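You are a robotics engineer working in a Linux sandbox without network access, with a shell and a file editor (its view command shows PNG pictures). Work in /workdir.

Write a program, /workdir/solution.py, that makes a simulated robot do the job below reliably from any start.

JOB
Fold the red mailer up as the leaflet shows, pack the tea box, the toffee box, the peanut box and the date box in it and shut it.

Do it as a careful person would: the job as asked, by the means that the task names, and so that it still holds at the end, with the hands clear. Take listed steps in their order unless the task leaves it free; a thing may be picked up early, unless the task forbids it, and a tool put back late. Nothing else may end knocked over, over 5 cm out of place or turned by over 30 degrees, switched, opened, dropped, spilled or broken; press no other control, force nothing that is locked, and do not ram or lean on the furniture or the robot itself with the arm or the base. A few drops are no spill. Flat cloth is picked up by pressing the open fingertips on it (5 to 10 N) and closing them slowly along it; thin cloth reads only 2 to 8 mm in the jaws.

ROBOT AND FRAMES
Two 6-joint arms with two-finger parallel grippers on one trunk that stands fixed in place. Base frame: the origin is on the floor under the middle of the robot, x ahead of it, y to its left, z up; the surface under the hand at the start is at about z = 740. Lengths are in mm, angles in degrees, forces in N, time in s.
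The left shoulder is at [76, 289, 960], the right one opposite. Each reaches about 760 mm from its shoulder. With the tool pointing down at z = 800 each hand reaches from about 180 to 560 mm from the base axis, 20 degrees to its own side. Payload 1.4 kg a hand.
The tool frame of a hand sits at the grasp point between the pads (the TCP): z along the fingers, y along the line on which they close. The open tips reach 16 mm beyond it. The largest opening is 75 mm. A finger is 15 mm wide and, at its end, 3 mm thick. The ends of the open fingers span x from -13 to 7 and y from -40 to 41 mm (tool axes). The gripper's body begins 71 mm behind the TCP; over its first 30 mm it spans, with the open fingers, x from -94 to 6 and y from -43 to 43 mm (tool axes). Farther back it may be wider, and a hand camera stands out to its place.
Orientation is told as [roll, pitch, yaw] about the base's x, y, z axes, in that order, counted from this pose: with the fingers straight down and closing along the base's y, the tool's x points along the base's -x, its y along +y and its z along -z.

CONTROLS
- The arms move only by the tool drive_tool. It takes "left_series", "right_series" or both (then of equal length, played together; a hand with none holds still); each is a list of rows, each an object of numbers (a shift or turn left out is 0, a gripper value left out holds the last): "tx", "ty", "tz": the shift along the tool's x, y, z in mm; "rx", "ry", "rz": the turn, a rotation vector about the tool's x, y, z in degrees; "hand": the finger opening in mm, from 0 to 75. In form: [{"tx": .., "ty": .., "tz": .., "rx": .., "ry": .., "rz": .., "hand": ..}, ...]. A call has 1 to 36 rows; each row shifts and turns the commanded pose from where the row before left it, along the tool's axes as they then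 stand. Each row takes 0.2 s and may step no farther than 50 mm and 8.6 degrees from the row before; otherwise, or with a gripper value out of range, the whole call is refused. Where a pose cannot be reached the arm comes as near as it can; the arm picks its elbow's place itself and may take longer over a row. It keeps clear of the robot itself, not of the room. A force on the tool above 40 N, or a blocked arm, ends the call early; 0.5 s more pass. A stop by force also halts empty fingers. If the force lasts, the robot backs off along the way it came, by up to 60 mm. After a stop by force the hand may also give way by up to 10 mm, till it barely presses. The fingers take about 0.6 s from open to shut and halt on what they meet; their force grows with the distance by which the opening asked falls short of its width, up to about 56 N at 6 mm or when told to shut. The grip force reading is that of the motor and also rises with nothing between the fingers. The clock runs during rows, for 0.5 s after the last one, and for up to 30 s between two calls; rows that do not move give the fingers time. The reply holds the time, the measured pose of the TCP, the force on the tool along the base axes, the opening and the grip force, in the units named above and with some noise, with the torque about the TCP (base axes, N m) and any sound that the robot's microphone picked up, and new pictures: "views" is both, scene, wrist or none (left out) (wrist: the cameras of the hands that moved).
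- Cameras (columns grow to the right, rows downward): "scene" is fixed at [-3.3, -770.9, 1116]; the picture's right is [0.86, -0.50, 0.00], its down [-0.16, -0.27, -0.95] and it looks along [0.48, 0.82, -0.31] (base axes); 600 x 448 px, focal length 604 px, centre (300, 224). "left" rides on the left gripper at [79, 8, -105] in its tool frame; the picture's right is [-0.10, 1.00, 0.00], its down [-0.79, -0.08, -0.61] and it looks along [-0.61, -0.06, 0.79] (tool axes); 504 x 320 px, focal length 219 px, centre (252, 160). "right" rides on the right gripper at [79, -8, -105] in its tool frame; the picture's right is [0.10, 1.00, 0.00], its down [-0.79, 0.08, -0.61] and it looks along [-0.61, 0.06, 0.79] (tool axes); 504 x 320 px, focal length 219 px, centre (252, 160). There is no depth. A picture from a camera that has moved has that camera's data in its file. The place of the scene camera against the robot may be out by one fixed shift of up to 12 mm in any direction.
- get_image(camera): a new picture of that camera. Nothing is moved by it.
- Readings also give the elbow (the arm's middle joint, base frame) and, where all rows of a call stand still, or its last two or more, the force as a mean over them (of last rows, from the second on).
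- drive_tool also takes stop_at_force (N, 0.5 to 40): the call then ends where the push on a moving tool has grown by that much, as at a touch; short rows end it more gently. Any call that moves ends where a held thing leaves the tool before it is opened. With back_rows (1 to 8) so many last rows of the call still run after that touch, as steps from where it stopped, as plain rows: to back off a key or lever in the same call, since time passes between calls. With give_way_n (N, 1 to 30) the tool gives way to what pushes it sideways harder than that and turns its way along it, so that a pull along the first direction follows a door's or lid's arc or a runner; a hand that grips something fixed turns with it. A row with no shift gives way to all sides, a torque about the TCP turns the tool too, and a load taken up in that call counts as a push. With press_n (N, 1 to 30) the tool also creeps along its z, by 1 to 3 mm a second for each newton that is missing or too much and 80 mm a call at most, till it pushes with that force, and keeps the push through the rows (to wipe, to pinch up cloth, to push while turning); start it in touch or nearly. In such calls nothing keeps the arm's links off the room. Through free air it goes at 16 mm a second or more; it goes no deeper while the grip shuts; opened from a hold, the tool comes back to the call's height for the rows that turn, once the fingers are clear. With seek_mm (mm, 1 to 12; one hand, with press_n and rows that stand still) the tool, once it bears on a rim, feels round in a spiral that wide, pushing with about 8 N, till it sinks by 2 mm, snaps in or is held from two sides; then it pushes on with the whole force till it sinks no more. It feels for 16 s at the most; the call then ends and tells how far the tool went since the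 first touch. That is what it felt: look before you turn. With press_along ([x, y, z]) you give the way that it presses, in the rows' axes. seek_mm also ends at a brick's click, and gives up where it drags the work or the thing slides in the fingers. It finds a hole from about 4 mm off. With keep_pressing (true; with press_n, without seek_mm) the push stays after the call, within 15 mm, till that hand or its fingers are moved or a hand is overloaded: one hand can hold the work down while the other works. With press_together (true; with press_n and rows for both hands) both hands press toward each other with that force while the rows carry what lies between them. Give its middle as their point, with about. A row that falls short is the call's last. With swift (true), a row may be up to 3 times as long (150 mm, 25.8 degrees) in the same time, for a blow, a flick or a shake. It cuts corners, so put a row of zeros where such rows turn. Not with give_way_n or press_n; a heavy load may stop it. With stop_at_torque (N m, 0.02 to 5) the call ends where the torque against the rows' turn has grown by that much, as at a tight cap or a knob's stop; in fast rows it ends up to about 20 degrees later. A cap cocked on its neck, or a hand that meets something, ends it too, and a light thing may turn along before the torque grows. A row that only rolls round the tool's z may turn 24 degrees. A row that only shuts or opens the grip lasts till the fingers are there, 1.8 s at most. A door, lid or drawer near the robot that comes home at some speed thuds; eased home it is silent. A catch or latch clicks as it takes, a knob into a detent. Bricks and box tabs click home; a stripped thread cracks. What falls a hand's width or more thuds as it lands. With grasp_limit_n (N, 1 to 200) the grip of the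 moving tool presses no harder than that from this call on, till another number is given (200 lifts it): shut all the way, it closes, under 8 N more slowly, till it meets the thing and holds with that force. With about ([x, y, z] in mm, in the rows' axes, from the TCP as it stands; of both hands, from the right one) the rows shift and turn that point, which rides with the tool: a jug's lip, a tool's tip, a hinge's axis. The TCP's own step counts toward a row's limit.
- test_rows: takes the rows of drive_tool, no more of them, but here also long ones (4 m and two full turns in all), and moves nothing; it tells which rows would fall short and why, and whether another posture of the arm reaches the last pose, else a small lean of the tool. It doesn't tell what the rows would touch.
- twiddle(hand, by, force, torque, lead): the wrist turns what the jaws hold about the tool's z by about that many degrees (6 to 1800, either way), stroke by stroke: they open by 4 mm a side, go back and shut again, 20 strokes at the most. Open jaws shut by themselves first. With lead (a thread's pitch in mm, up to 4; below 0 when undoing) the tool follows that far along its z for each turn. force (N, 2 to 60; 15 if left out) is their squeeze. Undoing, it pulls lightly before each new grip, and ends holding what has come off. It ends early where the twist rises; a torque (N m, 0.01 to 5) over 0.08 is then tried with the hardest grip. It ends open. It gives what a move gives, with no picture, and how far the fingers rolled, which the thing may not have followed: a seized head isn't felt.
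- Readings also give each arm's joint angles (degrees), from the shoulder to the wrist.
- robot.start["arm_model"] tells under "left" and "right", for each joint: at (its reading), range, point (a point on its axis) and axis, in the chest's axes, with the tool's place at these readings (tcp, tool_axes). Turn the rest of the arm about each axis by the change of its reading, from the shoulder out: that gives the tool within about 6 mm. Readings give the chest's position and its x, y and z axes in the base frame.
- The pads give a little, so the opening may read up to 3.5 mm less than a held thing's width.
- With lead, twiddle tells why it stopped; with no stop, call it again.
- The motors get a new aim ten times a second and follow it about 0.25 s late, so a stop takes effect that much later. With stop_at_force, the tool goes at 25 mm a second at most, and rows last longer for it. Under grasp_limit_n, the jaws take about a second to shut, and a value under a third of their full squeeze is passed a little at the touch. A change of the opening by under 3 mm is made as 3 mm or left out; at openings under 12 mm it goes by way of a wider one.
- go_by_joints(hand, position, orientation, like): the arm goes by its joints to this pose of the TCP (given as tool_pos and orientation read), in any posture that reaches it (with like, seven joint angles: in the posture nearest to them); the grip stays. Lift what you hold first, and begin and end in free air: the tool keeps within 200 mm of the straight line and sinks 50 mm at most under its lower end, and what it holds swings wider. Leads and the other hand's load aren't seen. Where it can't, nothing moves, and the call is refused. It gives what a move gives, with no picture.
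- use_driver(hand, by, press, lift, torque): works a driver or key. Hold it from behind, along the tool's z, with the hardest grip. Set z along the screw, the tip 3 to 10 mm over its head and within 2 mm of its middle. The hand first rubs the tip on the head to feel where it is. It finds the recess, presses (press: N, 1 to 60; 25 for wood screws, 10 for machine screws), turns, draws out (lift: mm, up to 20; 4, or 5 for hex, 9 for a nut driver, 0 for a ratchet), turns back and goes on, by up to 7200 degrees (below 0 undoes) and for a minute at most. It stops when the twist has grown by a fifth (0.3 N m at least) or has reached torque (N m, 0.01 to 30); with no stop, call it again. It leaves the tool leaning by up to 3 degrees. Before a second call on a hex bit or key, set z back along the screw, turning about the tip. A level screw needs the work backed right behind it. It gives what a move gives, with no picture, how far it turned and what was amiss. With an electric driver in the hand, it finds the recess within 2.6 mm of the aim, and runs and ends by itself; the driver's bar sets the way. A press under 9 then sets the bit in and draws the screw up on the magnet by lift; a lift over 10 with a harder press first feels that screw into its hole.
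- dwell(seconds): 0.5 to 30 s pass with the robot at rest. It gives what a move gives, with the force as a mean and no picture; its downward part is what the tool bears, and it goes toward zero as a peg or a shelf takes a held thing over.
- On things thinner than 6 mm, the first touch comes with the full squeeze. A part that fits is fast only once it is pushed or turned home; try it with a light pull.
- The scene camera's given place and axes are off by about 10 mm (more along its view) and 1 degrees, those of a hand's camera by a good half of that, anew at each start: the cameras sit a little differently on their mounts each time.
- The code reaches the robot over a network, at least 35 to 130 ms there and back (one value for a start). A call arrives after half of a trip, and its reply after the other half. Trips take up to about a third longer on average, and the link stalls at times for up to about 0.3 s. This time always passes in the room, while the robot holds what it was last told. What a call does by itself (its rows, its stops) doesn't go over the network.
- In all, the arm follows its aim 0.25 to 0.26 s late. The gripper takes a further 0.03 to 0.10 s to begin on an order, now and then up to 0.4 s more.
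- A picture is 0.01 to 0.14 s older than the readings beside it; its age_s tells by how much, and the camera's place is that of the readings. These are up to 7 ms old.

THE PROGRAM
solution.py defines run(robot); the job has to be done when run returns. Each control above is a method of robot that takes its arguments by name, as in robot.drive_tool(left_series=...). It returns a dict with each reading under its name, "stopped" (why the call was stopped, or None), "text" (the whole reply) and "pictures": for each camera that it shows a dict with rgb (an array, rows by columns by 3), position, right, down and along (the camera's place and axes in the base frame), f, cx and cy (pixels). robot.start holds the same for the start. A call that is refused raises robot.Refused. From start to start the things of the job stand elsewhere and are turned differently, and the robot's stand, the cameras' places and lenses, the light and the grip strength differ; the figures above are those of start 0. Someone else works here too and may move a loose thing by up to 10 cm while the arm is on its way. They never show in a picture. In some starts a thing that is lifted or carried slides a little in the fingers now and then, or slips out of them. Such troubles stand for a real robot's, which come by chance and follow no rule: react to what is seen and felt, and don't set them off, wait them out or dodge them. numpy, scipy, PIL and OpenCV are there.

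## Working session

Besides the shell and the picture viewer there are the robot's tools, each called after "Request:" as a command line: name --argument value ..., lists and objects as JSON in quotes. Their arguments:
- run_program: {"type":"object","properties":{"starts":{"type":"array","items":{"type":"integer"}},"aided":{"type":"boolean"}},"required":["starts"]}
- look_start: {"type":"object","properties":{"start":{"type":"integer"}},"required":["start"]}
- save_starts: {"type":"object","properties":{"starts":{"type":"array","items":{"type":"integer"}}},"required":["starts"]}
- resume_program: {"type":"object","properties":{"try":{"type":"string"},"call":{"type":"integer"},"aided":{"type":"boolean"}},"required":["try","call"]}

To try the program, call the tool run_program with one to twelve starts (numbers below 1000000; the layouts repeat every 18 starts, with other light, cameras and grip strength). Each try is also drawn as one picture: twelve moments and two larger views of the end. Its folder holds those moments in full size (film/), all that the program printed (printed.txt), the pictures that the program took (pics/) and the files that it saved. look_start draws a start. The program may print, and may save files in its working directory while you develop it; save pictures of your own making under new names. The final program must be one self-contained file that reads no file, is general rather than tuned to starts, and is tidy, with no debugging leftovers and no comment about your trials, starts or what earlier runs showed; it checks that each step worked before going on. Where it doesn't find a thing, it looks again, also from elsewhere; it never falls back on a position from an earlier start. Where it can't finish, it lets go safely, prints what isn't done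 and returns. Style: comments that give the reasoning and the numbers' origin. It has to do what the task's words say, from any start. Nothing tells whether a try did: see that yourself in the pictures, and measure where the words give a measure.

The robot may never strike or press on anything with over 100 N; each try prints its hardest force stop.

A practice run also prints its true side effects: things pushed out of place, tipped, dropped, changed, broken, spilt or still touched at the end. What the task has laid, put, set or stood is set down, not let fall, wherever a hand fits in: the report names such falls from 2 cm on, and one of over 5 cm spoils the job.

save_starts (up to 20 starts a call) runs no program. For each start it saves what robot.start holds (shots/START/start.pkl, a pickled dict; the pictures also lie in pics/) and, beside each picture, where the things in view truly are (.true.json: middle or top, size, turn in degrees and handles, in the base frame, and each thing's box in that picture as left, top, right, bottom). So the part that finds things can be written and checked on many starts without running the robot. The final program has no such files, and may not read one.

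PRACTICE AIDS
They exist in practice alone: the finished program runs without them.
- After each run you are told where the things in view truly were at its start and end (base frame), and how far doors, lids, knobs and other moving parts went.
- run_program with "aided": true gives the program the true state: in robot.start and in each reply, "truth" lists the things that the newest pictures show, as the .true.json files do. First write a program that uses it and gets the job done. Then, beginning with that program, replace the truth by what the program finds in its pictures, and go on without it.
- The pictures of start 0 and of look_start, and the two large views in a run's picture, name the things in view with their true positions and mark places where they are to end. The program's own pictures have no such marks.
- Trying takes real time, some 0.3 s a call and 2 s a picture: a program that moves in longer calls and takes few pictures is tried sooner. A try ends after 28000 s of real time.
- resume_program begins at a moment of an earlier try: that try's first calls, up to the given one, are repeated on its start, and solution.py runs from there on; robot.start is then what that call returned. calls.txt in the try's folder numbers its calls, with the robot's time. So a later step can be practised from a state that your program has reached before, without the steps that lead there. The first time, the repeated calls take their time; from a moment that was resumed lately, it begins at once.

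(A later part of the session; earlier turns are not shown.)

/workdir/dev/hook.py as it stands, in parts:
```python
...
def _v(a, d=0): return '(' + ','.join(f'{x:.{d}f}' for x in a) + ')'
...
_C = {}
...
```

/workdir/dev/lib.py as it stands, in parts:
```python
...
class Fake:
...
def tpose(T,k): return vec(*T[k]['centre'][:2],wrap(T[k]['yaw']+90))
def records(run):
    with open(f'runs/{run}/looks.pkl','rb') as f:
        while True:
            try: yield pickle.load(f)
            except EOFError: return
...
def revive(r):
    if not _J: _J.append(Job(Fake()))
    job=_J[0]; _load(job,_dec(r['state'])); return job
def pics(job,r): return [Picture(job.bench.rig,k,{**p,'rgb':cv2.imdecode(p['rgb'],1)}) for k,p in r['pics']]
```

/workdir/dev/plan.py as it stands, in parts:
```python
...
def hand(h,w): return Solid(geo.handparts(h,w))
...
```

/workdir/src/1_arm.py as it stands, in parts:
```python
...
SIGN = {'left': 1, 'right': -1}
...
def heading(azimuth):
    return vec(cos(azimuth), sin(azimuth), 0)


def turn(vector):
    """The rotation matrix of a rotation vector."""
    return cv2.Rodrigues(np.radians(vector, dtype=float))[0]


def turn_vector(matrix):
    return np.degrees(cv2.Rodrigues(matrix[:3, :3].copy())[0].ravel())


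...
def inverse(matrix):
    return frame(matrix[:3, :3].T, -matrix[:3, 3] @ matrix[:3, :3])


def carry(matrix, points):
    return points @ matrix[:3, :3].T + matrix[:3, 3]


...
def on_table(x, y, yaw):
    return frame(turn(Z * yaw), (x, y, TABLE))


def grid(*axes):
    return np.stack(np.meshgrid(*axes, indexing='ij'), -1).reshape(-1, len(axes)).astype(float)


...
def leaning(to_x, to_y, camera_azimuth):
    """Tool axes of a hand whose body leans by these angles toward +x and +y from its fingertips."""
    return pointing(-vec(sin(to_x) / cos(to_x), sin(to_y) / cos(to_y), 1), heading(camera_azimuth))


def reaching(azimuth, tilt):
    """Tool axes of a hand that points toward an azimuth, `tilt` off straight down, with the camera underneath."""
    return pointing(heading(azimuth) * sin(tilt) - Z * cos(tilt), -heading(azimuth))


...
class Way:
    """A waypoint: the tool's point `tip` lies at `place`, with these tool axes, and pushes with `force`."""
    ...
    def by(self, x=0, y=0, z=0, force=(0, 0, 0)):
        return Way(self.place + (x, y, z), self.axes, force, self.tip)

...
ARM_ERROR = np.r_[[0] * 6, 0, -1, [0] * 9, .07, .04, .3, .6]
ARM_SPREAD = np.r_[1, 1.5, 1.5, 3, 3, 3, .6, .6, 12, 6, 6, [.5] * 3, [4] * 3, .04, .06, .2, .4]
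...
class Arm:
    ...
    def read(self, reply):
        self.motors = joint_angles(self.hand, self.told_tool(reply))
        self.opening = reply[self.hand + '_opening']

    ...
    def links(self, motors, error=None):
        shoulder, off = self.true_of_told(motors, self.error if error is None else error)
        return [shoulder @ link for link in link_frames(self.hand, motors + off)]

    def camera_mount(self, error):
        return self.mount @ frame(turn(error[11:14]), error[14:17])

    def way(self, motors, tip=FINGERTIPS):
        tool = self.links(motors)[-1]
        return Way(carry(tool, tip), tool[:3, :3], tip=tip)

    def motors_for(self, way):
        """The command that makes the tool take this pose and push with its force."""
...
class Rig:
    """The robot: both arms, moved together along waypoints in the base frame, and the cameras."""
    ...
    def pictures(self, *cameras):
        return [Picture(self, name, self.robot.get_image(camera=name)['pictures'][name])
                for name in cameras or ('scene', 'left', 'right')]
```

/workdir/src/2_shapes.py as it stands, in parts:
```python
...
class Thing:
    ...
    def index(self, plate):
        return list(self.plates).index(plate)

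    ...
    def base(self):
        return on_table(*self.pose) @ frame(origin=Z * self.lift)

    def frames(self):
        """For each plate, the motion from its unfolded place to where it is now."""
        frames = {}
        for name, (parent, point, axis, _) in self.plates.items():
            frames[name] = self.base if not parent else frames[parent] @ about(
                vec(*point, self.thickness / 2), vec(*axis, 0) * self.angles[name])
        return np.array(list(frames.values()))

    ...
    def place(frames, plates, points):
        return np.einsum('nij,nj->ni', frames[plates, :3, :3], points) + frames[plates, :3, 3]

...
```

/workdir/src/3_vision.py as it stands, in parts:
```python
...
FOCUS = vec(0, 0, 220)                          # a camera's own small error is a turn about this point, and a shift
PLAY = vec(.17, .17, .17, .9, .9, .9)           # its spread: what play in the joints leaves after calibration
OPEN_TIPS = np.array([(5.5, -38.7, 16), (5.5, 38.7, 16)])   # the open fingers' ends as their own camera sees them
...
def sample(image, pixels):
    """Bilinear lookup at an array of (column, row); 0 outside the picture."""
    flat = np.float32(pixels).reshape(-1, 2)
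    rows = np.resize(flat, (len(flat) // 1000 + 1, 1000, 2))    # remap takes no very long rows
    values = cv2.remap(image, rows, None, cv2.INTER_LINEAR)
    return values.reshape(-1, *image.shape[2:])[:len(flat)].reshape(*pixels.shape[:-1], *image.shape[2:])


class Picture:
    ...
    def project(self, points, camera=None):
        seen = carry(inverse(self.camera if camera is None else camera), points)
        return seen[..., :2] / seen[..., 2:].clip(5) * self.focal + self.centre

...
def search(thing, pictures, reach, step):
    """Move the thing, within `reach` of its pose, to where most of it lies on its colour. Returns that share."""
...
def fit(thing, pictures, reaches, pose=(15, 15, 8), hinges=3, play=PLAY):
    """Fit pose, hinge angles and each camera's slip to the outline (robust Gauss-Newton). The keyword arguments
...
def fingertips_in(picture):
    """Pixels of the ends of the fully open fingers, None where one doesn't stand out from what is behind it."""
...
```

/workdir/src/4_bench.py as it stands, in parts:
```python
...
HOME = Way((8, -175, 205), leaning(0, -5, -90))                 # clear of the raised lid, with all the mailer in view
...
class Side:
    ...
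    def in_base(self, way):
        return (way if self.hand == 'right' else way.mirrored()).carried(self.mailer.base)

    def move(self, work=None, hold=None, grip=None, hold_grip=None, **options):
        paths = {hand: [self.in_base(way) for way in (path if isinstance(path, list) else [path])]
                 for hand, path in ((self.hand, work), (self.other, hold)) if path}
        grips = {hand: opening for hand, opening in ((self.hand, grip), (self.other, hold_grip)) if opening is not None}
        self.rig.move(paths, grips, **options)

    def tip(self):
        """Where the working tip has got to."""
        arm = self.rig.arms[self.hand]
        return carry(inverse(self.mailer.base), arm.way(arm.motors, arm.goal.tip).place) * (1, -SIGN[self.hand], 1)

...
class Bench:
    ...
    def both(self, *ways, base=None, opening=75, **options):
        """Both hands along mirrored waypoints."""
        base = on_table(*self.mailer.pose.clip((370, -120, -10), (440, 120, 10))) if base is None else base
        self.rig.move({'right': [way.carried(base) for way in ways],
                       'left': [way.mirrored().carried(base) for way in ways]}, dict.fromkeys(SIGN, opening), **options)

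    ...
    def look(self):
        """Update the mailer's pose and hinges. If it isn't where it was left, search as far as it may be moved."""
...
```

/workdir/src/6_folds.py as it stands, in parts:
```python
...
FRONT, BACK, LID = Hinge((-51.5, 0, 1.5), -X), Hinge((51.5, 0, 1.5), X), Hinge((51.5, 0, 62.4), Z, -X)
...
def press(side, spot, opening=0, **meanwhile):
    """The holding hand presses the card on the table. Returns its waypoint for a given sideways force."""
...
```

```bash
cd /workdir && cat dev/lib.py && cat dry | head -60 && cat ov
```

```text
import os; os.environ['OMP_NUM_THREADS']='1'
import sys,glob,pickle,json,time
os.chdir('/workdir'); _src=''.join(open(f).read() for f in sorted(glob.glob('src/[0-9]_*.py'))); exec(compile(_src,'solution.py','exec'))
_h=open('dev/hook.py').read(); exec(_h[:_h.index('class _Spy')])
class Fake:
    Refused=KeyboardInterrupt
    def __init__(s,n=0):
        s.start=pickle.load(open(f'shots/{n}/start.pkl','rb')); s.T={}
        for c in ('scene','left','right'): s.T.update({t['name']:t for t in json.load(open(f'shots/{n}/pics/000_{c}.true.json'))['things']})
    def pose(s,k): return tpose(s.T,k)
def tpose(T,k): return vec(*T[k]['centre'][:2],wrap(T[k]['yaw']+90))
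def records(run):
    with open(f'runs/{run}/looks.pkl','rb') as f:
        while True:
            try: yield pickle.load(f)
            except EOFError: return
_J=[]
def revive(r):
    if not _J: _J.append(Job(Fake()))
    job=_J[0]; _load(job,_dec(r['state'])); return job
def pics(job,r): return [Picture(job.bench.rig,k,{**p,'rgb':cv2.imdecode(p['rgb'],1)}) for k,p in r['pics']]
#!/usr/bin/env python3
"""dry [layout..]: run the program on a perfect fake robot with stubbed vision; report near collisions"""
import os; os.environ['OMP_NUM_THREADS']='1'
import sys,glob,pickle,json,traceback,time
os.chdir('/workdir'); src=''.join(open(f).read() for f in sorted(glob.glob('src/[0-9]_*.py'))); exec(compile(src,'solution.py','exec'))
from scipy.spatial import cKDTree
QUICK='-q' in sys.argv
def where(): return [f'{f.name}:{f.lineno}' for f in traceback.extract_stack() if f.filename=='solution.py' and f.name not in ('move','call','both','go','press','<lambda>')][-1]
@lru_cache(None)
def hull(h,op):
    S=hand_solids(h,op); F=[np.vstack([ConvexHull(s).equations,np.c_[np.eye(3),-s.max(0)],np.c_[-np.eye(3),s.min(0)]]) for s in S]
    pts=np.vstack([np.linspace(a,b,4) for s in S for i,a in enumerate(s) for b in s[:i]])
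    return np.vstack(F),np.cumsum([0]+[len(f) for f in F[:-1]]),np.unique(pts.round(),axis=0)
class Fake:
    Refused=KeyboardInterrupt
    def __init__(s,n):
        s.start=pickle.load(open(f'shots/{n}/start.pkl','rb')); s.r=dict(s.start); s.t=0; s.T={}; s.n=0
        for c in ('scene','left','right'): s.T.update({t['name']:t for t in json.load(open(f'shots/{n}/pics/000_{c}.true.json'))['things']})
        s.M={h:Arm(h,s.start).told_tool(s.start) for h in SIGN}
    def pose(s,k): return vec(*s.T[k]['centre'][:2],wrap(s.T[k]['yaw']+90))
    def dwell(s,seconds): s.t+=seconds; return s.r
    def drive_tool(s,**kw):
        from scipy.spatial.transform import Rotation
        N=max(len(kw.get(h+'_series',[])) for h in SIGN); s.t+=.6+.2*N; s.n+=1; worst={}; b=JOB.bench; w=where(); fn=w.split(':')[0]
        mm=sys._getframe(2).f_locals.get('mm',0); P=b.mailer.surface(); own=np.r_[b.mailer.spot_plate,b.mailer.rim_plate]; BX=np.vstack([x.surface() for x in b.boxes])
        def note(k,v,lim):
            if v<lim: worst[k]=min(worst.get(k,(99,)),(round(v),i))
        for i in range(N):
            for h in SIGN:
                if h+'_series' in kw:
                    row=kw[h+'_series'][i]; s.M[h]=s.M[h]@frame(turn([row[k] for k in('rx','ry','rz')]),[row[k] for k in('tx','ty','tz')])
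                    if 'hand' in row: s.r[h+'_opening']=row['hand'] or (WIDTH if fn=='pick' else 7 if fn=='crease_wing' else 3)
            if QUICK and fn not in ('slide_blank','survey','pick','pack','set_aside','drag','put'): continue
            L={h:b.rig.arms[h].limbs(joint_angles(h,s.M[h])) for h in SIGN}; H={h:hull(h,round(s.r[h+'_opening'])) for h in SIGN}
            for h in SIGN:
                pl,cut,pts=H[h]; o=OTHER[h]; sd=lambda Q:np.maximum.reduceat(carry(inverse(s.M[h]),Q)@pl[:,:3].T+pl[:,3],cut,1)
                note('hands',sd(carry(s.M[o],H[o][2][::3])).min(),12); D=sd(L[o]); k=np.unravel_index(D.argmin(),D.shape); note(f'{h[0]}{k[1]}-arm{k[0]}',D.min()-34,10); note('arms',cKDTree(L[h]).query(L[o])[0].min()-76,12)
                W=carry(s.M[h],pts); note(h[0]+'plat',min(np.maximum(W[:,0]-140,W[:,2]-893).min(),np.maximum(L[h][12:,0]-178,L[h][12:,2]-931).min()),25)
                note(h[0]+'table',W[pts[:,2]<-20,2].min()-740,8)
                q=joint_angles(h,s.M[h]); m=np.minimum(q-JOINT_RANGE[0],JOINT_RANGE[1]-q); note(f'{h[0]}j{m.argmin()+1}',m.min(),3)
                if h+'_series' in kw:
                    D=sd(BX); note(h[0]+'-box',D[:,2 if mm<25 or fn in('pack','set_aside','pick','put') else 0:].min(),4)
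                    if mm>=25 and (N>5 or fn in('pack','put')):
                        D=sd(P); k=np.unravel_index(D.argmin(),D.shape); name=list(b.mailer.plates)[own[k[0]]]
                        if P[k[0],2]>746 or k[1]>1: note(f'{h[0]}{k[1]//2}-{name}',D.min(),4)
                        note(h[0]+'arm-card',cKDTree(P).query(L[h])[0].min()-36,4)
        for h in SIGN:
            s.r[h+'_tool_pos']=s.M[h][:3,3]+0; s.r[h+'_orientation']=Rotation.from_matrix(s.M[h][:3,:3]@np.diag([-1.,1,-1])).as_euler('xyz',degrees=True)
            low=carry(s.M[h],b.rig.arms[h].goal.tip)[2]
            if low<740: s.r[h+'_tool_pos'][2]+=740-low
        if worst: print('  ',w,N,*[f'{k}:{v}@{i}' for k,(v,i) in worst.items()])
        s.r['heard']='click'; return s.r
ARM_ERROR=ARM_ERROR*0; STIFFNESS=STIFFNESS*1e3
def survey(self,views):
    f=self.rig.robot; self.both(HOME)
    if not JOB.packer:
        self.mailer.pose=f.pose('red mailer')
        for b in self.boxes: b.pose=f.pose(b.name)
    m=carry(self.mailer.base,BLANK_MIDDLE); base=on_table(np.clip(m[0]-36,380,420),np.clip(m[1],-100,100),0)
    for v in [*views,HOME]: self.both(v,base=base)
#!/usr/bin/env python3
"""ov run n [n..]: overlay of the model after look"""
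exec(open('/workdir/dev/lib.py').read())
sys.path.insert(0,'dev'); from mont import mont
ims=[]; raw='-r' in sys.argv
for r in records(sys.argv[1]):
    if r['kind']=='look' and str(r['n']) in sys.argv[2:]:
        job=revive(r); b=job.bench; P=pics(job,r)[-3:]; b.rig.pictures=lambda *a:P
        try: b.look()
        except Setback as e: print(e)
        m=b.mailer; F=m.frames(); print(_v(m.pose),{_ab(k):round(v) for k,v in m.angles.items()})
        for p in P:
            u=p.project(m.surface()); c=(u.min(0)+u.max(0))/2; s=max((u.max(0)-u.min(0)+30)/(420,320))
            px=grid(np.arange(-160,160),np.arange(-210,210))[:,::-1].reshape(320,420,2)*s+c; im=np.uint8(sample(p.rgb.clip(0,255),px))[...,::-1].copy()
            for t in [m]+[x for x in b.boxes if x.lift]:
                W=t.place(t.frames(),t.rim_plate,t.rim+Z*(1.5 if t is m else 18)); W=W[~m.hides(p.camera[:3,3],W)]
                for q in [] if raw else (p.project(W)-c)/s+(210,160): cv2.circle(im,np.int32(q.round()).tolist(),0,(0,255,255))
            ims.append(im if p.name=='scene' else im[::-1,::-1].copy())
mont(ims,'tmp/m.png',3)
```

```bash
cd /workdir && cat > tmp/r1.py <<'E'
exec(open('/workdir/dev/lib.py').read())
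for s in (20,21,22,23,24,25,26,27,28,29,30,34):
    m=[m for m in pickle.load(open(f'runs/055_start{s}/marks.pkl','rb')) if 'lift the back' in m[0]][0]
    job=revive({'state':m[2]}); out=f'{s} {_v(job.mailer.pose)} g{_v(job.bench.gauge)}'
    for side in (job.right,job.left):
        arm=side.rig.arms[side.hand]; low=turn(11 * heading(70.4)) @ reaching(70.4, 43)
        edge = Way((204, -108, 0), low, tip=(7, -30 * np.sign(low[:, 1] @ heading(160.4)), 16))
        out+=f' q{_v(arm.motors_for(side.in_base(edge)))} e{_v(arm.error[:11],1)}'
    print(out)
E
python3 tmp/r1.py; ls runs/055_start30; sed -n '95,100p' runs/055_start30/calls.txt | cut -c1-300
```

```text
20 (411,-5,-0) g(-6,2,-0) q(12,69,51,39,49,-52) e(-0.5,-0.3,1.1,2.3,-1.0,3.9,-0.1,-1.2,8.1,2.1,-2.7) q(12,75,39,48,50,-44) e(-0.5,-0.5,0.7,-0.7,-1.2,-3.6,0.2,-1.1,-5.7,-3.3,-3.3)
21 (409,10,-3) g(-9,1,-0) q(12,65,60,31,49,-45) e(0.1,-0.4,0.3,3.0,0.4,1.6,0.1,-0.8,6.5,2.6,-3.9) q(11,76,37,49,46,-53) e(-0.0,-0.6,1.5,2.0,1.3,0.0,-0.0,-0.9,4.1,-7.7,-1.4)
22 (411,-15,3) g(4,-1,-0) q(11,77,35,54,49,-51) e(-0.7,-0.4,0.7,-0.8,-1.3,-1.2,-0.2,-1.3,1.9,3.1,-2.7) q(12,72,46,45,49,-44) e(0.2,-0.6,0.5,-3.9,0.2,1.1,0.3,-1.1,-11.1,-3.5,-2.6)
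23 (406,-8,2) g(1,2,1) q(10,78,34,55,47,-47) e(0.5,-0.3,0.2,-2.9,0.2,-4.0,-0.3,-0.9,-8.3,5.5,0.8) q(12,65,59,34,50,-41) e(-0.7,-0.2,0.7,1.3,-0.7,-3.5,0.1,-1.1,7.6,-5.5,-3.4)
24 (410,-2,-4) g(1,4,-0) q(11,67,57,38,52,-44) e(-0.8,-0.5,0.8,-1.8,-3.1,-0.6,-0.3,-1.1,-2.6,3.8,-0.7) q(13,75,40,47,46,-55) e(-0.1,-0.5,1.6,2.0,1.5,4.7,0.2,-1.5,13.9,-1.3,-2.7)
25 (416,-4,-2) g(-0,4,1) q(10,70,50,41,49,-48) e(0.2,-0.7,0.8,-0.8,-0.1,1.7,-0.1,-0.8,2.1,4.2,-1.5) q(12,79,32,52,45,-51) e(0.4,-0.7,1.5,-0.0,3.5,1.5,-0.2,-1.3,3.3,-6.3,-2.4)
26 (406,5,-2) g(-7,1,-0) q(11,64,61,31,49,-43) e(0.0,-0.1,0.7,3.2,0.2,-1.8,0.1,-1.1,9.3,4.8,-3.3) q(11,76,37,50,48,-46) e(-0.2,-0.5,0.7,0.2,-0.7,-5.5,0.2,-1.1,-3.1,-6.2,-1.7)
27 (400,-3,-2) g(-8,-2,-1) q(11,68,54,39,49,-45) e(-0.1,-0.4,1.0,-0.4,0.0,-1.5,-0.1,-1.0,-5.2,3.6,-0.4) q(12,69,51,40,48,-51) e(-0.0,-0.6,1.4,1.9,0.3,2.7,0.2,-1.0,6.7,-5.7,-2.2)
28 (402,6,-3) g(5,4,0) q(11,70,50,45,50,-42) e(-0.2,-0.5,0.8,-5.7,-1.4,-2.9,-0.1,-1.0,-13.9,6.1,1.4) q(11,72,46,47,46,-50) e(0.2,-0.6,0.8,-0.6,2.2,-1.0,-0.1,-1.0,4.7,-5.7,-1.5)
29 (407,-2,0) g(7,-3,-1) q(11,72,47,46,48,-47) e(-0.4,-0.5,0.6,-2.1,0.3,-1.6,-0.0,-1.0,-1.1,4.1,-1.1) q(12,73,45,48,51,-52) e(-0.8,-0.5,0.5,-3.8,-2.2,4.2,0.1,-1.1,-4.0,-2.6,-1.4)
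30 (408,-8,3) g(-15,-2,-1) q(12,71,46,40,48,-54) e(-0.4,-0.6,1.5,6.3,0.0,2.9,0.6,-0.8,12.2,1.7,-4.9) q(11,73,44,44,51,-45) e(0.2,-0.6,0.7,-1.9,-1.4,1.1,-0.1,-0.7,-15.1,0.1,-0.7)
34 (407,-9,5) g(-14,1,-1) q(12,88,13,62,48,-53) e(-0.5,-0.2,0.7,3.3,-1.0,-1.5,-0.4,-1.5,0.2,5.5,-5.6) q(12,62,65,26,51,-42) e(-0.7,-0.5,0.5,3.6,-1.1,1.1,0.2,-0.9,4.2,-2.4,-5.0)
calls.txt
film
film.png
looks.pkl
marks.pkl
out.txt
pics
printed.txt
solution.py
95 126.2 s get_image
96 129.4 s drive_tool
97 131.0 s drive_tool
98 133.9 s drive_tool
99 135.6 s drive_tool
100 139.6 s drive_tool
```

```bash
cd /workdir && cp -r src tmp/src_055 && cat > dev/x1.py <<'E'
def _trial(side, holding, roll=11, tilt=43, F=7, down=2.5, mm=14, angles=(5, 15), split=False, opening=60, lift=1.7):
    inward, push = heading(160.4), heading(155); spy = _C['spy']
    low = turn(roll * heading(70.4)) @ reaching(70.4, tilt)
    edge = Way((196, -105, 0), low, tip=(7, -opening / 2 * np.sign(low[:, 1] @ inward), 16))
    short = edge.by(*(-14 * inward))
    side.move(short.by(z=25), holding(), grip=opening)
    side.move([short.by(z=8), short.by(z=-3), short.by(z=-3, force=-3 * Z)], mm=8)
    off = side.tip() * Z; z0 = off[2]
    side.move([edge.by(*off, force=inward - 3 * Z), edge.by(*off, force=4 * inward - 3 * Z)], mm=5)
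    d = (side.tip() - edge.place) @ inward
    off += np.clip(d, -2, 3) * inward
    def at(angle):
        return Way(off + BACK.at(angle, 144.5, -105), low, BACK.turn(angle) @ (F * push + lift * min(1, angle / 10) * Z), edge.tip)
    side.move(edge.by(*off, force=F * push - down * Z), holding(*(-3 * push[:2])), mm=6)
    out = f'T {side.hand[0]} roll{roll} tilt{tilt} F{F} down{down} mm{mm} lift{lift} z{z0:.1f} d{d:.1f}/{(side.tip() - edge.place) @ inward:.1f}:'
    for part in ([[a] for a in angles] if split else [angles]):
        side.move([at(a) for a in part], mm=mm, wait=0 if split else 3)
        t = side.tip(); A = spy.A
        out += f' [{part[-1]} r{np.hypot(t[0] - 51.5, t[2]):.0f} y{t[1]:.0f} z{t[2]:.0f} {A["back"]:.0f},{A["lid"]:.0f},{A.get(side.hand + " wing", 0):.0f}]'
        if np.hypot(t[0] - 51.5, t[2]) < 125: out += ' SLIP'; break
    print(out)
    e = at(part[-1])
    side.move([e.by(), e.by(*(-14 * inward))], holding(), mm=20)
def _exp(job, variants):
    for side in (job.left, job.right):
        inward = heading(160.4); low = turn(11 * heading(70.4)) @ reaching(70.4, 43)
        edge = Way((196, -105, 0), low, tip=(7, -30 * np.sign(low[:, 1] @ inward), 16)); spot = Way((8, 20, 3), leaning(-17, 8, 90))
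        holding = press(side, spot, work=[edge.by(-80, -80, 130), edge.by(0, -20, 60), edge.by(z=30)], grip=60)
        for v in variants: _trial(side, holding, **v)
        side.move(edge.by(-60, -110, 140), [spot, spot.by(z=5), spot.by(-10, 10, 60), spot.by(-10, 60, 90)], mm=25)
        side.bench.both(HOME); side.bench.look()
    raise _Stop
S = dict(split=True, angles=(2, 4, 7, 10, 14, 18))
def lift_back(side):
    _exp(_C['job'], [S, {}, dict(S, roll=3), dict(S, roll=20), dict(S, F=4), dict(S, F=11), dict(S, lift=0), dict(S, tilt=30), dict(mm=5), dict(S, roll=30)])
E
./mk x=dev/x1.py "resume=055_start30:lift the back"
```

```text
('lift the back wall', 92)
```

Request:
resume_program --try "055_start30" --call 92 --aided true

```text
start 30: the program ran to its end; ended at 383 s after 154 calls; force stops 0; side effects: none; picture: runs/056_start30/film.png
truly, at the start (base frame, mm): red mailer middle [471.0, -69.0, 741.0], turned -64.0 degrees; tea box middle [452.0, 321.0, 749.0], turned 129.0 degrees; red mailer inside top [475.0, -68.0, 743.0], turned -64.0 degrees; toffee box middle [686.0, 220.0, 749.0], turned 27.0 degrees; peanut box middle [328.0, -327.0, 749.0], turned 25.0 degrees; date box middle [444.0, -396.0, 749.0], turned 141.0 degrees; red mailer right front ear middle [447.0, -206.0, 741.0], turned to -0.0 degrees (shut 90.0, open 0.0); red mailer front wall middle [397.0, -105.0, 741.0], turned to 0.0 degrees (shut 90.0, open 0.0); red mailer right outer wall middle [524.0, -181.0, 741.0], turned to -0.0 degrees (shut 90.0, open 0.0); red mailer right wall top middle [539.0, -212.0, 741.0], turned to -0.0 degrees (shut 90.0, open 0.0); red mailer right inner wall middle [553.0, -241.0, 741.0], turned to -0.0 degrees (shut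 90.0, open 0.0); red mailer left front ear middle [350.0, -3.0, 741.0], turned to -0.0 degrees (shut 90.0, open 0.0); red mailer right back ear middle [592.0, -136.0, 741.0], turned to 0.0 degrees (shut 90.0, open 0.0); red mailer left outer wall middle [417.0, 43.0, 741.0], turned to -0.0 degrees (shut 90.0, open 0.0); red mailer back wall middle [545.0, -34.0, 741.0], turned to -0.0 degrees (shut 90.0, open 0.0); red mailer left wall top middle [403.0, 73.0, 741.0], turned to -0.0 degrees (shut 90.0, open 0.0)
truly, at the end (base frame, mm): red mailer middle [408.0, -14.0, 742.0], turned -83.0 degrees; tea box middle [409.0, 346.0, 749.0], turned 90.0 degrees; red mailer inside top [412.0, -14.0, 743.0], turned -83.0 degrees; toffee box middle [488.0, 350.0, 749.0], turned 90.0 degrees; peanut box middle [328.0, -327.0, 749.0], turned 25.0 degrees; date box middle [444.0, -396.0, 749.0], turned 141.0 degrees; red mailer right inner wall middle [431.0, -204.0, 742.0], turned to -0.0 degrees (shut 90.0, open 0.0); red mailer right wall top middle [427.0, -171.0, 742.0], turned to 0.0 degrees (shut 90.0, open 0.0); red mailer left inner wall middle [385.0, 175.0, 742.0], turned to -0.0 degrees (shut 90.0, open 0.0); red mailer left wall top middle [389.0, 142.0, 742.0], turned to 0.1 degrees (shut 90.0, open 0.0); red mailer right outer wall middle [423.0, -137.0, 742.0], turned to 0.1 degrees (shut 90.0, open 0.0); red mailer left outer wall middle [393.0, 109.0, 742.0], turned to 0.0 degrees (shut 90.0, open 0.0); red mailer right back ear middle [502.0, -116.0, 742.0], turned to 0.1 degrees (shut 90.0, open 0.0); red mailer right front ear middle [342.0, -136.0, 742.0], turned to 0.0 degrees (shut 90.0, open 0.0); red mailer left back ear middle [475.0, 107.0, 742.0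], turned to 0.0 degrees (shut 90.0, open 0.0); red mailer left front ear middle [315.0, 88.0, 742.0], turned to 0.0 degrees (shut 90.0, open 0.0)
truly, parts that move: red mailer right front ear turns from 90 (shut) to 0 (open) degrees: -0 at the start, -0 to -0 on the way, 0 at the end; red mailer front wall turns from 90 (shut) to 0 (open) degrees: 0 at the start, 0 to 0.1 on the way, 0.1 at the end; red mailer right outer wall turns from 90 (shut) to 0 (open) degrees: -0 at the start, -0 to 0.1 on the way, 0.1 at the end; red mailer right wall top turns from 90 (shut) to 0 (open) degrees: -0 at the start, -0 to 0.2 on the way, 0 at the end; red mailer right inner wall turns from 90 (shut) to 0 (open) degrees: -0 at the start, -0 to -0 on the way, -0 at the end; red mailer left front ear turns from 90 (shut) to 0 (open) degrees: -0 at the start, -0 to -0 on the way, 0 at the end; red mailer right back ear turns from 90 (shut) to 0 (open) degrees: 0 at the start, 0 to 0.1 on the way, 0.1 at the end; red mailer left outer wall turns from 90 (shut) to 0 (open) degrees: -0 at the start, -0 to -0 on the way, 0 at the end
```

```bash
cd /workdir && grep -E '^T |EXC|look' runs/056_start30/out.txt
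```

```text
T l roll11 tilt43 F7 down2.5 mm14 lift1.7 z-0.5 d2.7/5.5: [2 r139 y-104 z2 1,-0,0] [4 r139 y-104 z10 3,2,2] [7 r139 y-104 z17 4,3,3] [10 r138 y-104 z25 6,5,5] [14 r138 y-104 z33 8,7,6] [18 r137 y-105 z42 10,9,8]
T l roll11 tilt43 F7 down2.5 mm14 lift1.7 z-1.4 d1.0/7.1: [15 r137 y-104 z33 8,7,6]
T l roll3 tilt43 F7 down2.5 mm14 lift1.7 z-1.5 d1.2/7.4: [2 r138 y-104 z2 1,-0,0] [4 r138 y-104 z7 2,1,1] [7 r138 y-104 z15 4,3,3] [10 r138 y-103 z22 6,4,4] [14 r137 y-104 z31 8,6,6] [18 r137 y-104 z41 10,9,8]
T l roll20 tilt43 F7 down2.5 mm14 lift1.7 z2.0 d40.4/62.6: [2 r86 y-80 z3 -0,0,0] SLIP
T l roll11 tilt43 F4 down2.5 mm14 lift1.7 z-0.7 d3.3/5.5: [2 r140 y-104 z2 1,-0,0] [4 r139 y-104 z9 3,2,2] [7 r140 y-104 z17 4,3,3] [10 r140 y-104 z26 7,5,4] [14 r140 y-104 z34 9,6,6] [18 r140 y-104 z43 11,8,8]
T l roll11 tilt43 F11 down2.5 mm14 lift1.7 z-1.6 d2.7/11.5: [2 r127 y-101 z-0 0,-0,1] [4 r121 y-102 z0 0,-0,1] SLIP
T l roll11 tilt43 F7 down2.5 mm14 lift0 z-0.9 d4.1/22.9: [2 r123 y-98 z0 0,-0,1] SLIP
T l roll11 tilt30 F7 down2.5 mm14 lift1.7 z-0.5 d22.6/24.8: [2 r113 y-119 z1 0,-0,0] SLIP
T l roll11 tilt43 F7 down2.5 mm5 lift1.7 z-1.6 d2.1/22.3: [15 r124 y-97 z30 8,6,4] SLIP
T l roll30 tilt43 F7 down2.5 mm14 lift1.7 z0.4 d26.6/28.0: [2 r109 y-122 z2 0,-0,0] SLIP
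 look 177 (394,-17,6) d(0,-1,0) s0.96 0.2s
T r roll11 tilt43 F7 down2.5 mm14 lift1.7 z0.4 d8.2/50.3: [2 r101 y-80 z2 -0,0,0] SLIP
T r roll11 tilt43 F7 down2.5 mm14 lift1.7 z0.1 d10.6/46.1: [15 r80 y-79 z23 0,0,0] SLIP
T r roll3 tilt43 F7 down2.5 mm14 lift1.7 z-0.2 d8.3/29.5: [2 r107 y-83 z2 -0,0,0] SLIP
T r roll20 tilt43 F7 down2.5 mm14 lift1.7 z-1.1 d28.8/55.4: [2 r95 y-82 z2 -0,0,0] SLIP
T r roll11 tilt43 F4 down2.5 mm14 lift1.7 z0.1 d10.6/18.8: [2 r114 y-89 z2 -0,0,0] SLIP
T r roll11 tilt43 F11 down2.5 mm14 lift1.7 z0.4 d11.2/60.4: [2 r74 y-73 z2 -0,0,0] SLIP
T r roll11 tilt43 F7 down2.5 mm14 lift0 z-0.0 d10.1/45.3: [2 r99 y-80 z1 -0,0,0] SLIP
T r roll11 tilt30 F7 down2.5 mm14 lift1.7 z-0.2 d20.4/40.3: [2 r91 y-81 z3 -0,0,0] SLIP
T r roll11 tilt43 F7 down2.5 mm5 lift1.7 z-0.2 d11.6/48.3: [15 r84 y-79 z27 -0,0,0] SLIP
T r roll30 tilt43 F7 down2.5 mm14 lift1.7 z-2.5 d56.7/58.3: [2 r82 y-106 z0 -0,0,-0] SLIP
 look 246 (393,-16,6) d(0,0,0) s0.96 0.2s
```

```bash
cd /workdir && python3 - <<'E'
s=open('dev/x1.py').read()
s=s.replace("    off = side.tip() * Z; z0 = off[2]\n","    off = side.tip() * Z; z0 = off[2]\n    if shot: _shot(side)\n").replace("    d = (side.tip()","    if shot: _shot(side)\n    d = (side.tip()").replace("lift=1.7):","lift=1.7, shot=False):")
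s=s[:s.index('def lift_back')]+'''
_IM = []
def _shot(side):
    arm = side.rig.arms[side.hand]; tip = arm.way(arm.motors, arm.goal.tip).place; m = side.mailer; row = []
    for p in side.rig.pictures('scene', side.hand, side.other):
        c = p.project(tip); s = .2 if p.name == 'scene' else .5
        px = grid(np.arange(-160, 160), np.arange(-210, 210))[:, ::-1].reshape(320, 420, 2) * s + c; im = np.uint8(sample(p.rgb.clip(0, 255), px))[..., ::-1].copy()
        for q in (p.project(m.place(m.frames(), m.rim_plate, m.rim + 3 * Z)) - c) / s + (210, 160): cv2.circle(im, np.int32(q.clip(-999, 999).round()).tolist(), 0, (0, 255, 255))
        cv2.circle(im, (210, 160), 3, (0, 255, 0)); row.append(im)
    _IM.append(np.hstack(row)); cv2.imwrite('shots.png', np.vstack(_IM))
def lift_back(side):
    _exp(_C['job'], [dict(shot=True)])
'''
open('dev/x1.py','w').write(s)
E
./mk x=dev/x1.py "resume=055_start30:lift the back"
```

```text
('lift the back wall', 92)
```

Request:
resume_program --try "055_start30" --call 92 --aided true

```text
start 30: the program ran to its end; ended at 169 s after 42 calls; force stops 0; side effects: none; picture: runs/057_start30/film.png
truly, at the start (base frame, mm): red mailer middle [471.0, -69.0, 741.0], turned -64.0 degrees; tea box middle [452.0, 321.0, 749.0], turned 129.0 degrees; red mailer inside top [475.0, -68.0, 743.0], turned -64.0 degrees; toffee box middle [686.0, 220.0, 749.0], turned 27.0 degrees; peanut box middle [328.0, -327.0, 749.0], turned 25.0 degrees; date box middle [444.0, -396.0, 749.0], turned 141.0 degrees; red mailer right front ear middle [447.0, -206.0, 741.0], turned to -0.0 degrees (shut 90.0, open 0.0); red mailer front wall middle [397.0, -105.0, 741.0], turned to 0.0 degrees (shut 90.0, open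 0.0); red mailer right outer wall middle [524.0, -181.0, 741.0], turned to -0.0 degrees (shut 90.0, open 0.0); red mailer right wall top middle [539.0, -212.0, 741.0], turned to -0.0 degrees (shut 90.0, open 0.0); red mailer right inner wall middle [553.0, -241.0, 741.0], turned to -0.0 degrees (shut 90.0, open 0.0); red mailer left front ear middle [350.0, -3.0, 741.0], turned to -0.0 degrees (shut 90.0, open 0.0); red mailer right back ear middle [592.0, -136.0, 741.0], turned to 0.0 degrees (shut 90.0, open 0.0); red mailer left outer wall middle [417.0, 43.0, 741.0], turned to -0.0 degrees (shut 90.0, open 0.0); red mailer back wall middle [545.0, -34.0, 741.0], turned to -0.0 degrees (shut 90.0, open 0.0); red mailer left wall top middle [403.0, 73.0, 741.0], turned to -0.0 degrees (shut 90.0, open 0.0)
truly, at the end (base frame, mm): red mailer middle [423.0, -6.0, 742.0], turned -86.0 degrees; tea box middle [409.0, 346.0, 749.0], turned 90.0 degrees; red mailer inside top [427.0, -6.0, 743.0], turned -86.0 degrees; toffee box middle [488.0, 350.0, 749.0], turned 90.0 degrees; peanut box middle [328.0, -327.0, 749.0], turned 25.0 degrees; date box middle [444.0, -396.0, 749.0], turned 141.0 degrees; red mailer left inner wall middle [411.0, 185.0, 742.0], turned to -0.0 degrees (shut 90.0, open 0.0); red mailer right inner wall middle [435.0, -196.0, 742.0], turned to -0.0 degrees (shut 90.0, open 0.0); red mailer left wall top middle [413.0, 152.0, 742.0], turned to 0.1 degrees (shut 90.0, open 0.0); red mailer right wall top middle [433.0, -163.0, 742.0], turned to 0.1 degrees (shut 90.0, open 0.0); red mailer right outer wall middle [431.0, -130.0, 742.0], turned to 0.0 degrees (shut 90.0, open 0.0); red mailer left outer wall middle [415.0, 118.0, 742.0],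 turned to 0.0 degrees (shut 90.0, open 0.0); red mailer left back ear middle [496.0, 111.0, 742.0], turned to 0.0 degrees (shut 90.0, open 0.0); red mailer right back ear middle [510.0, -113.0, 742.0], turned to 0.0 degrees (shut 90.0, open 0.0); red mailer right front ear middle [350.0, -123.0, 742.0], turned to 0.0 degrees (shut 90.0, open 0.0); red mailer left front ear middle [336.0, 101.0, 742.0], turned to 0.0 degrees (shut 90.0, open 0.0)
truly, parts that move: red mailer right front ear turns from 90 (shut) to 0 (open) degrees: -0 at the start, -0 to -0 on the way, 0 at the end; red mailer front wall turns from 90 (shut) to 0 (open) degrees: 0 at the start, 0 to 0 on the way, 0 at the end; red mailer right outer wall turns from 90 (shut) to 0 (open) degrees: -0 at the start, -0 to -0 on the way, 0 at the end; red mailer right wall top turns from 90 (shut) to 0 (open) degrees: -0 at the start, -0 to 0.1 on the way, 0.1 at the end; red mailer right inner wall turns from 90 (shut) to 0 (open) degrees: -0 at the start, -0 to -0 on the way, -0 at the end; red mailer left front ear turns from 90 (shut) to 0 (open) degrees: -0 at the start, -0 to -0 on the way, 0 at the end; red mailer right back ear turns from 90 (shut) to 0 (open) degrees: 0 at the start, 0 to 0 on the way, 0 at the end; red mailer left outer wall turns from 90 (shut) to 0 (open) degrees: -0 at the start, -0 to -0 on the way, 0 at the end
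```

```bash
cd /workdir && cat runs/057_start30/out.txt | cut -c1-140
```

```text
== lift the back wall #92 t121
  .93 press:1198 l(191,107,25)F(-1,1,2)o60 r(3,-20,13)F(1,-0,-1)o11 M=(423,-6,4)  
  .96 press:1200 r(-2,-17,-4)F(-0,-1,-20)o0  
  .97 _trial:6 l(207,111,24)F(-0,0,1)o60 r(-2,-18,-5)F(-0,-1,-20)o0  
  .98 _trial:7 l(206,112,-2)F(1,-1,-4)o60  
  .102 _trial:10 l(193,106,-2)F(-3,-2,-3)o60  
  .106 _trial:16 l(190,104,-1)F(-6,-3,-3)o61 r(2,-19,-2)F(2,1,-19)o0  
  .107 _trial:19 l(186,105,35)F(-6,-3,-0)o61 BAC=9 LID=7 LW=7  
T l roll11 tilt43 F7 down2.5 mm14 lift1.7 z-1.7 d2.7/5.5: [15 r139 y-105 z35 9,7,7]
  .108 _trial:25 l(201,108,34)F(0,0,0)o60 r(-2,-18,-5)F(-0,-1,-19)o0 BAC=0 LID=0 LW=0  
  .109 _exp:32 l(134,217,136)F(1,-1,-1)o60 r(-4,-79,93)F(-0,-0,1)o0  
  .110 _exp:33 l(6,176,204)F(0,-0,0)o75 r(7,-176,203)F(-0,0,3)o75  
 look 113 (408,-9,3) d(-0,-0,-0) s0.95 0.2s
  .114 press:1198 l(5,22,10)F(-0,0,1)o15 r(192,-105,29)F(-1,-1,2)o60  
  .117 press:1200 l(1,27,-1)F(-0,0,-21)o0  
  .118 _trial:6 l(0,26,-1)F(-0,0,-21)o0 r(206,-110,23)F(-0,-1,1)o60  
  .119 _trial:7 r(206,-110,-0)F(0,-0,-3)o60  
  .123 _trial:10 r(185,-101,0)F(-3,1,-4)o60  
  .127 _trial:16 l(4,24,1)F(3,-1,-22)o0 r(146,-80,-0)F(-1,0,-4)o60  
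  .128 _trial:19 r(130,-80,22)F(0,-0,-0)o60  
T r roll11 tilt43 F7 down2.5 mm14 lift1.7 z-0.1 d11.9/55.2: [15 r82 y-80 z22 -0,0,0] SLIP
  .129 _trial:25 l(1,26,-1)F(0,-0,-22)o0 r(201,-107,39)F(-0,-0,-0)o60  
  .130 _exp:32 l(-1,82,93)F(-1,-0,2)o0 r(135,-214,138)F(-0,-0,1)o60  
  .131 _exp:33 l(8,178,204)F(0,-0,1)o75 r(5,-176,205)F(0,0,2)o75  
 look 134 (408,-8,3) d(0,0,0) s0.96 0.2s
== end #134 t169 cpu2
```

View /workdir/runs/057_start30/shots.png

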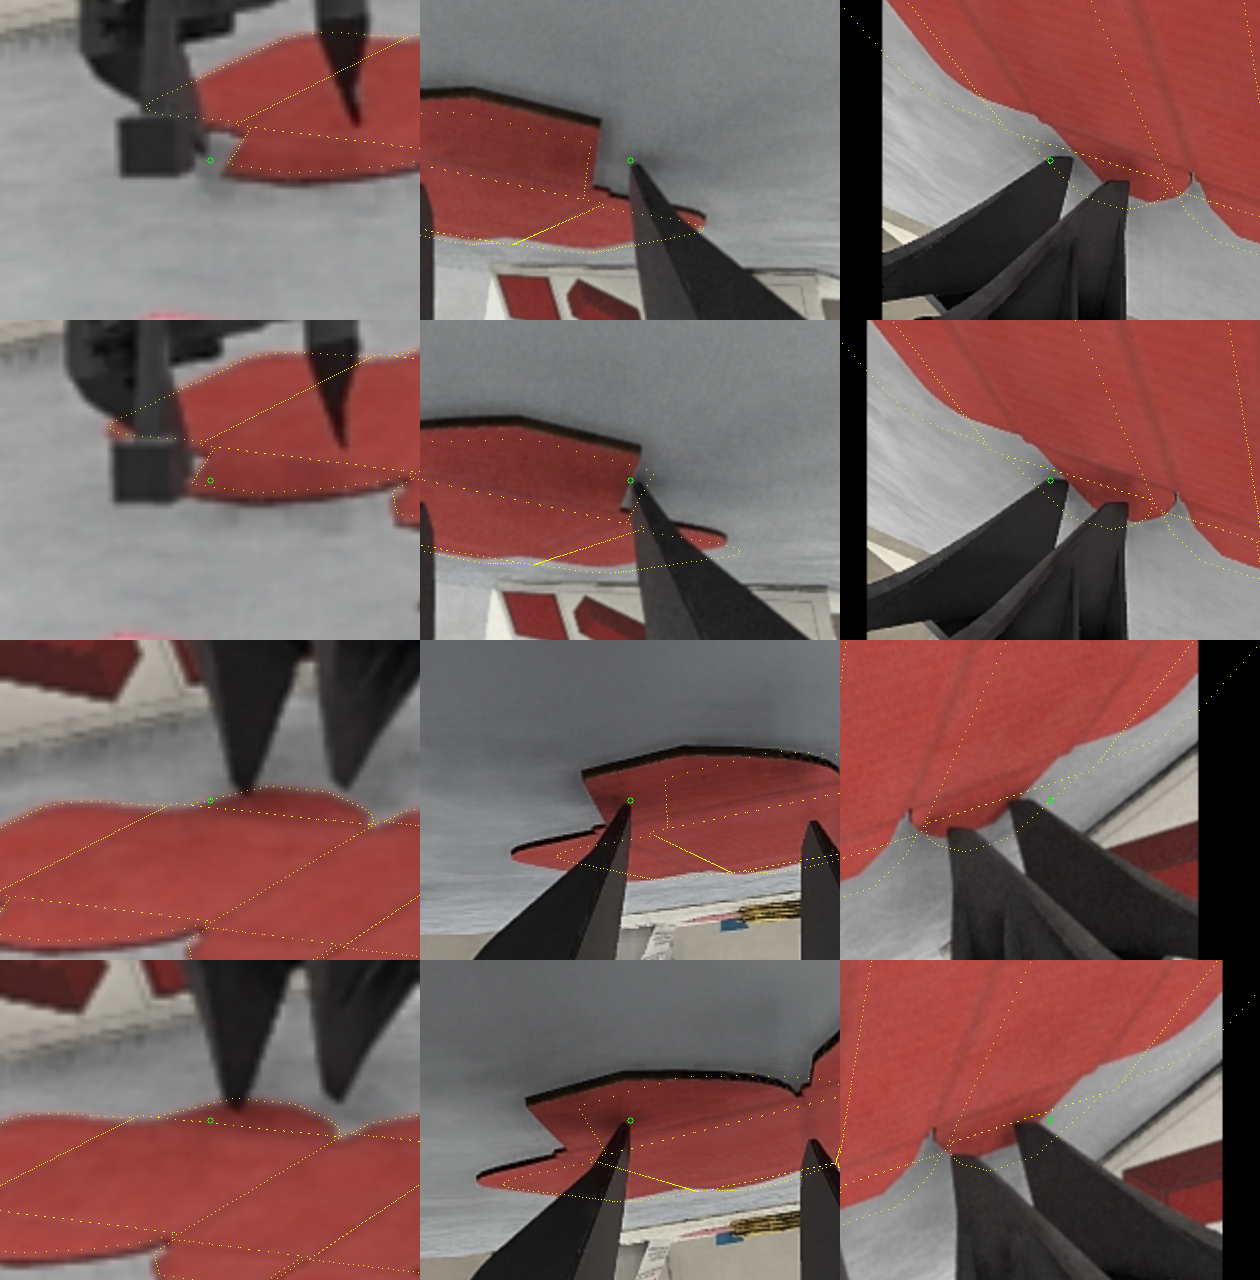

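```bash
cd /workdir && cat > tmp/c1.py <<'E'
exec(open('/workdir/dev/lib.py').read())
D={}
for s in (20,21,22,23,24,25,26,27,28,29,30,34):
    D[s]=[]
    for r in records(f'055_start{s}'):
        if r['step'] and 'lift the front' in r['step']: break
        if r['kind']!='survey' or 'calib' not in r['step']: continue
        job=revive(r); b=job.bench; P=pics(job,r)[-20:]; blank=b.mailer; T=tpose(r['T'],'red mailer'); S=[]
        for p in P:
            blank.pose=T; search(blank,[p],(60,60,12),(12,12,4))
            if fit(blank,[p],(20,12,7,4,2),pose=(0,0,0),hinges=0,play=PLAY*30)>.6:
                S.append(dict(name=p.name,motors=getattr(p,'motors',None),told=p.told,cam=inverse(blank.base)@p.camera,doubt=p.doubt,f=p.focal,c=p.centre,tips=fingertips_in(p) if p.name in SIGN else None))
        D[s]=dict(S=S,T=T,mount={h:a.mount for h,a in b.rig.arms.items()})
    print(s,len(D[s]['S']),D[s]['T'])
pickle.dump(D,open('tmp/sights.pkl','wb'))
E
time python3 tmp/c1.py
```

```text
20 20 [417.  -7.   0.]
21 20 [418.   9.  -3.]
22 20 [407. -14.   3.]
23 20 [405. -10.   1.]
24 20 [409.  -6.  -4.]
25 20 [416.  -8.  -3.]
26 20 [413.   4.  -2.]
27 20 [408.  -1.  -1.]
28 20 [397.   2.  -3.]
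29 20 [400.   1.   1.]
30 20 [423.  -6.   4.]
34 20 [421. -10.   6.]
real	0m19.340s
user	0m16.642s
sys	0m0.921s
```

```bash
cd /workdir && cat > tmp/c2.py <<'E'
exec(open('/workdir/dev/lib.py').read())
from scipy.optimize import least_squares
D=pickle.load(open('tmp/sights.pkl','rb')); rig=Rig(Fake())
def run(s,h,spread,usual=ARM_ERROR):
    d=D[s]; arm=rig.arms[h]; arm.mount=d['mount'][h]; S=[x for x in d['S'] if x['name']==h]
    W=[np.linalg.cholesky(np.linalg.inv(x['doubt']+np.diag(PLAY**2))).T for x in S]
    tips=[np.median([x['tips'][k] for x in S if x['tips'][k] is not None],0) for k in (0,1)]
    def mis(x):
        e=usual+x[:21]*spread; base=on_table(*(d['T']+x[21:]*.35)); R=[x]
        for p,w in zip(S,W):
            slip=inverse(arm.links(p['motors'],e)[-1]@arm.camera_mount(e))@base@p['cam']; R.append(w@np.r_[turn_vector(slip),carry(slip,FOCUS)-FOCUS])
        for k in (0,1):
            c=carry(inverse(arm.camera_mount(e)),OPEN_TIPS[k]); R.append((c[:2]/c[2]*S[0]['f']+S[0]['c']-tips[k])/.6)
        return np.concatenate(R)
    r=least_squares(mis,np.zeros(24),method='lm',diff_step=None); return usual+r.x[:21]*spread,np.sqrt(np.mean(r.fun[24:]**2))
if __name__=='__main__':
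  B=ARM_SPREAD.copy(); B[:3]=6; B[8:11]=1.5
  C=ARM_SPREAD.copy(); C[:3]=6; C[8:11]=30
  for s in D:
    for h in SIGN:
        print(s,h[0],*[f'| {m:.2f} {_v(e[:6],1)}{_v(e[6:8],1)}{_v(e[8:11])}' for e,m in (run(s,h,sp) for sp in (B,C))])
E
time python3 tmp/c2.py
```

```text
20 l | 0.67 (-0.1,0.2,0.3,-1.0,-1.2,-3.4)(0.2,-1.2)(1,-2,-1) | 0.64 (-0.7,-0.8,0.9,-0.7,-1.2,-3.6)(0.2,-1.1)(1,-6,-4)
20 r | 0.88 (-1.1,1.9,-0.6,2.5,-1.0,4.0)(-0.1,-1.4)(5,2,-1) | 0.75 (-0.4,-0.5,1.3,2.3,-1.0,3.9)(-0.1,-1.2)(16,-0,-3)
21 l | 0.91 (0.1,2.0,-0.8,2.4,1.2,0.3)(0.0,-1.3)(5,-4,-0) | 0.64 (-0.4,-1.0,1.9,1.9,1.3,-0.1)(-0.0,-0.8)(13,-11,-2)
21 r | 0.90 (-0.4,2.3,-1.8,3.1,0.4,1.6)(0.2,-1.0)(5,2,-1) | 0.72 (0.3,-0.7,0.5,3.0,0.4,1.6)(0.1,-0.7)(17,1,-5)
22 l | 0.74 (1.1,-2.4,2.5,-4.7,0.2,1.2)(0.4,-0.8)(-4,1,-1) | 0.64 (0.1,-0.9,0.6,-3.9,0.2,1.1)(0.3,-1.0)(-15,-3,-3)
22 r | 0.70 (-0.2,-0.4,0.9,-1.1,-1.3,-1.1)(-0.2,-1.2)(0,1,-1) | 0.68 (-0.6,-0.8,1.0,-0.8,-1.2,-1.2)(-0.2,-1.2)(-1,4,-3)
23 l | 0.76 (-0.2,1.8,-0.8,1.3,-0.7,-3.4)(-0.0,-1.4)(4,-2,-1) | 0.65 (0.1,-0.5,1.0,1.3,-0.7,-3.5)(0.0,-1.1)(12,-3,-4)
23 r | 0.73 (1.0,-1.5,1.3,-3.1,0.1,-3.8)(-0.3,-0.7)(-3,1,-0) | 0.67 (-0.4,-0.4,0.3,-3.0,0.2,-4.1)(-0.3,-0.8)(-13,9,1)
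24 l | 0.87 (-0.2,1.9,-0.3,2.1,1.5,4.9)(0.2,-1.8)(4,-3,-1) | 0.71 (-0.2,-0.8,1.9,1.9,1.5,4.7)(0.2,-1.4)(13,-6,-3)
24 r | 0.78 (-0.6,-1.2,1.5,-2.1,-3.1,-0.6)(-0.4,-1.0)(-1,-0,-0) | 0.78 (-0.7,-0.8,1.1,-1.9,-3.1,-0.6)(-0.4,-1.0)(-3,-0,-0)
25 l | 0.81 (1.3,0.9,0.2,0.0,3.3,1.7)(-0.1,-1.5)(3,-2,-0) | 0.70 (1.1,-1.2,1.9,-0.1,3.4,1.5)(-0.1,-1.2)(9,-6,-3)
25 r | 0.71 (-0.0,-0.5,0.8,-1.0,-0.1,1.8)(-0.1,-0.8)(0,1,-1) | 0.69 (-0.6,-1.0,1.0,-0.9,-0.1,1.7)(-0.1,-0.8)(-1,5,-2)
26 l | 0.78 (0.2,0.7,-0.2,0.2,-0.8,-5.3)(0.3,-1.2)(2,-3,-0) | 0.69 (-0.6,-0.8,1.1,0.1,-0.7,-5.6)(0.2,-0.9)(3,-10,-2)
26 r | 0.86 (-0.3,2.8,-1.7,3.5,0.2,-1.8)(0.1,-1.5)(5,2,-1) | 0.63 (0.3,-0.5,1.0,3.2,0.2,-1.9)(0.1,-1.0)(19,3,-4)
27 l | 0.89 (-0.5,1.7,-0.6,2.1,0.2,2.9)(0.2,-1.3)(4,-3,-0) | 0.68 (-0.7,-1.1,1.8,1.7,0.3,2.6)(0.2,-0.8)(13,-8,-2)
27 r | 0.73 (0.3,0.5,0.2,-0.3,0.0,-1.5)(-0.1,-1.2)(2,1,0) | 0.69 (0.4,-0.6,1.2,-0.5,0.1,-1.5)(-0.1,-1.0)(6,2,-0)
28 l | 0.81 (1.1,0.2,0.1,-0.6,2.1,-0.8)(-0.0,-1.1)(1,-2,-1) | 0.75 (0.5,-1.0,1.0,-0.7,2.2,-1.1)(-0.1,-0.9)(2,-8,-2)
28 r | 0.90 (0.8,-3.1,3.2,-6.3,-1.4,-2.9)(-0.2,-0.6)(-5,-1,0) | 0.77 (-0.6,-0.8,1.1,-6.0,-1.3,-3.0)(-0.1,-0.8)(-20,5,2)
29 l | 0.73 (-0.6,-2.3,2.5,-4.5,-2.3,4.3)(0.2,-0.8)(-4,0,-1) | 0.62 (-1.7,-0.7,0.7,-3.9,-2.3,4.2)(0.1,-1.0)(-16,-5,-1)
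29 r | 0.70 (0.9,-0.9,1.0,-2.3,0.3,-1.6)(-0.0,-0.8)(-1,1,-0) | 0.69 (0.5,-0.8,0.8,-2.2,0.4,-1.7)(-0.0,-0.9)(-3,3,-1)
30 l | 0.70 (-0.2,-1.0,1.2,-2.1,-1.4,1.2)(-0.1,-0.7)(-1,-1,-0) | 0.68 (-1.0,-0.7,0.8,-1.9,-1.3,1.0)(-0.1,-0.7)(-7,-6,-1)
30 r | 1.58 (-1.0,4.0,-2.4,6.8,0.2,2.8)(0.8,-1.3)(9,2,-1) | 1.18 (0.8,-1.3,1.8,6.5,0.1,2.9)(0.6,-0.6)(34,-2,-7)
34 l | 0.89 (-1.3,2.7,-2.0,3.7,-1.2,1.3)(0.2,-1.3)(5,-3,-1) | 0.64 (-1.2,-0.8,0.7,3.6,-1.1,1.0)(0.2,-0.9)(16,-7,-6)
34 r | 0.84 (-0.6,2.6,-1.4,3.3,-1.0,-1.4)(-0.3,-1.7)(5,2,-1) | 0.62 (-0.0,-0.5,0.9,3.4,-1.0,-1.5)(-0.3,-1.4)(17,2,-6)
real	0m15.714s
user	0m14.997s
sys	0m0.055s
```

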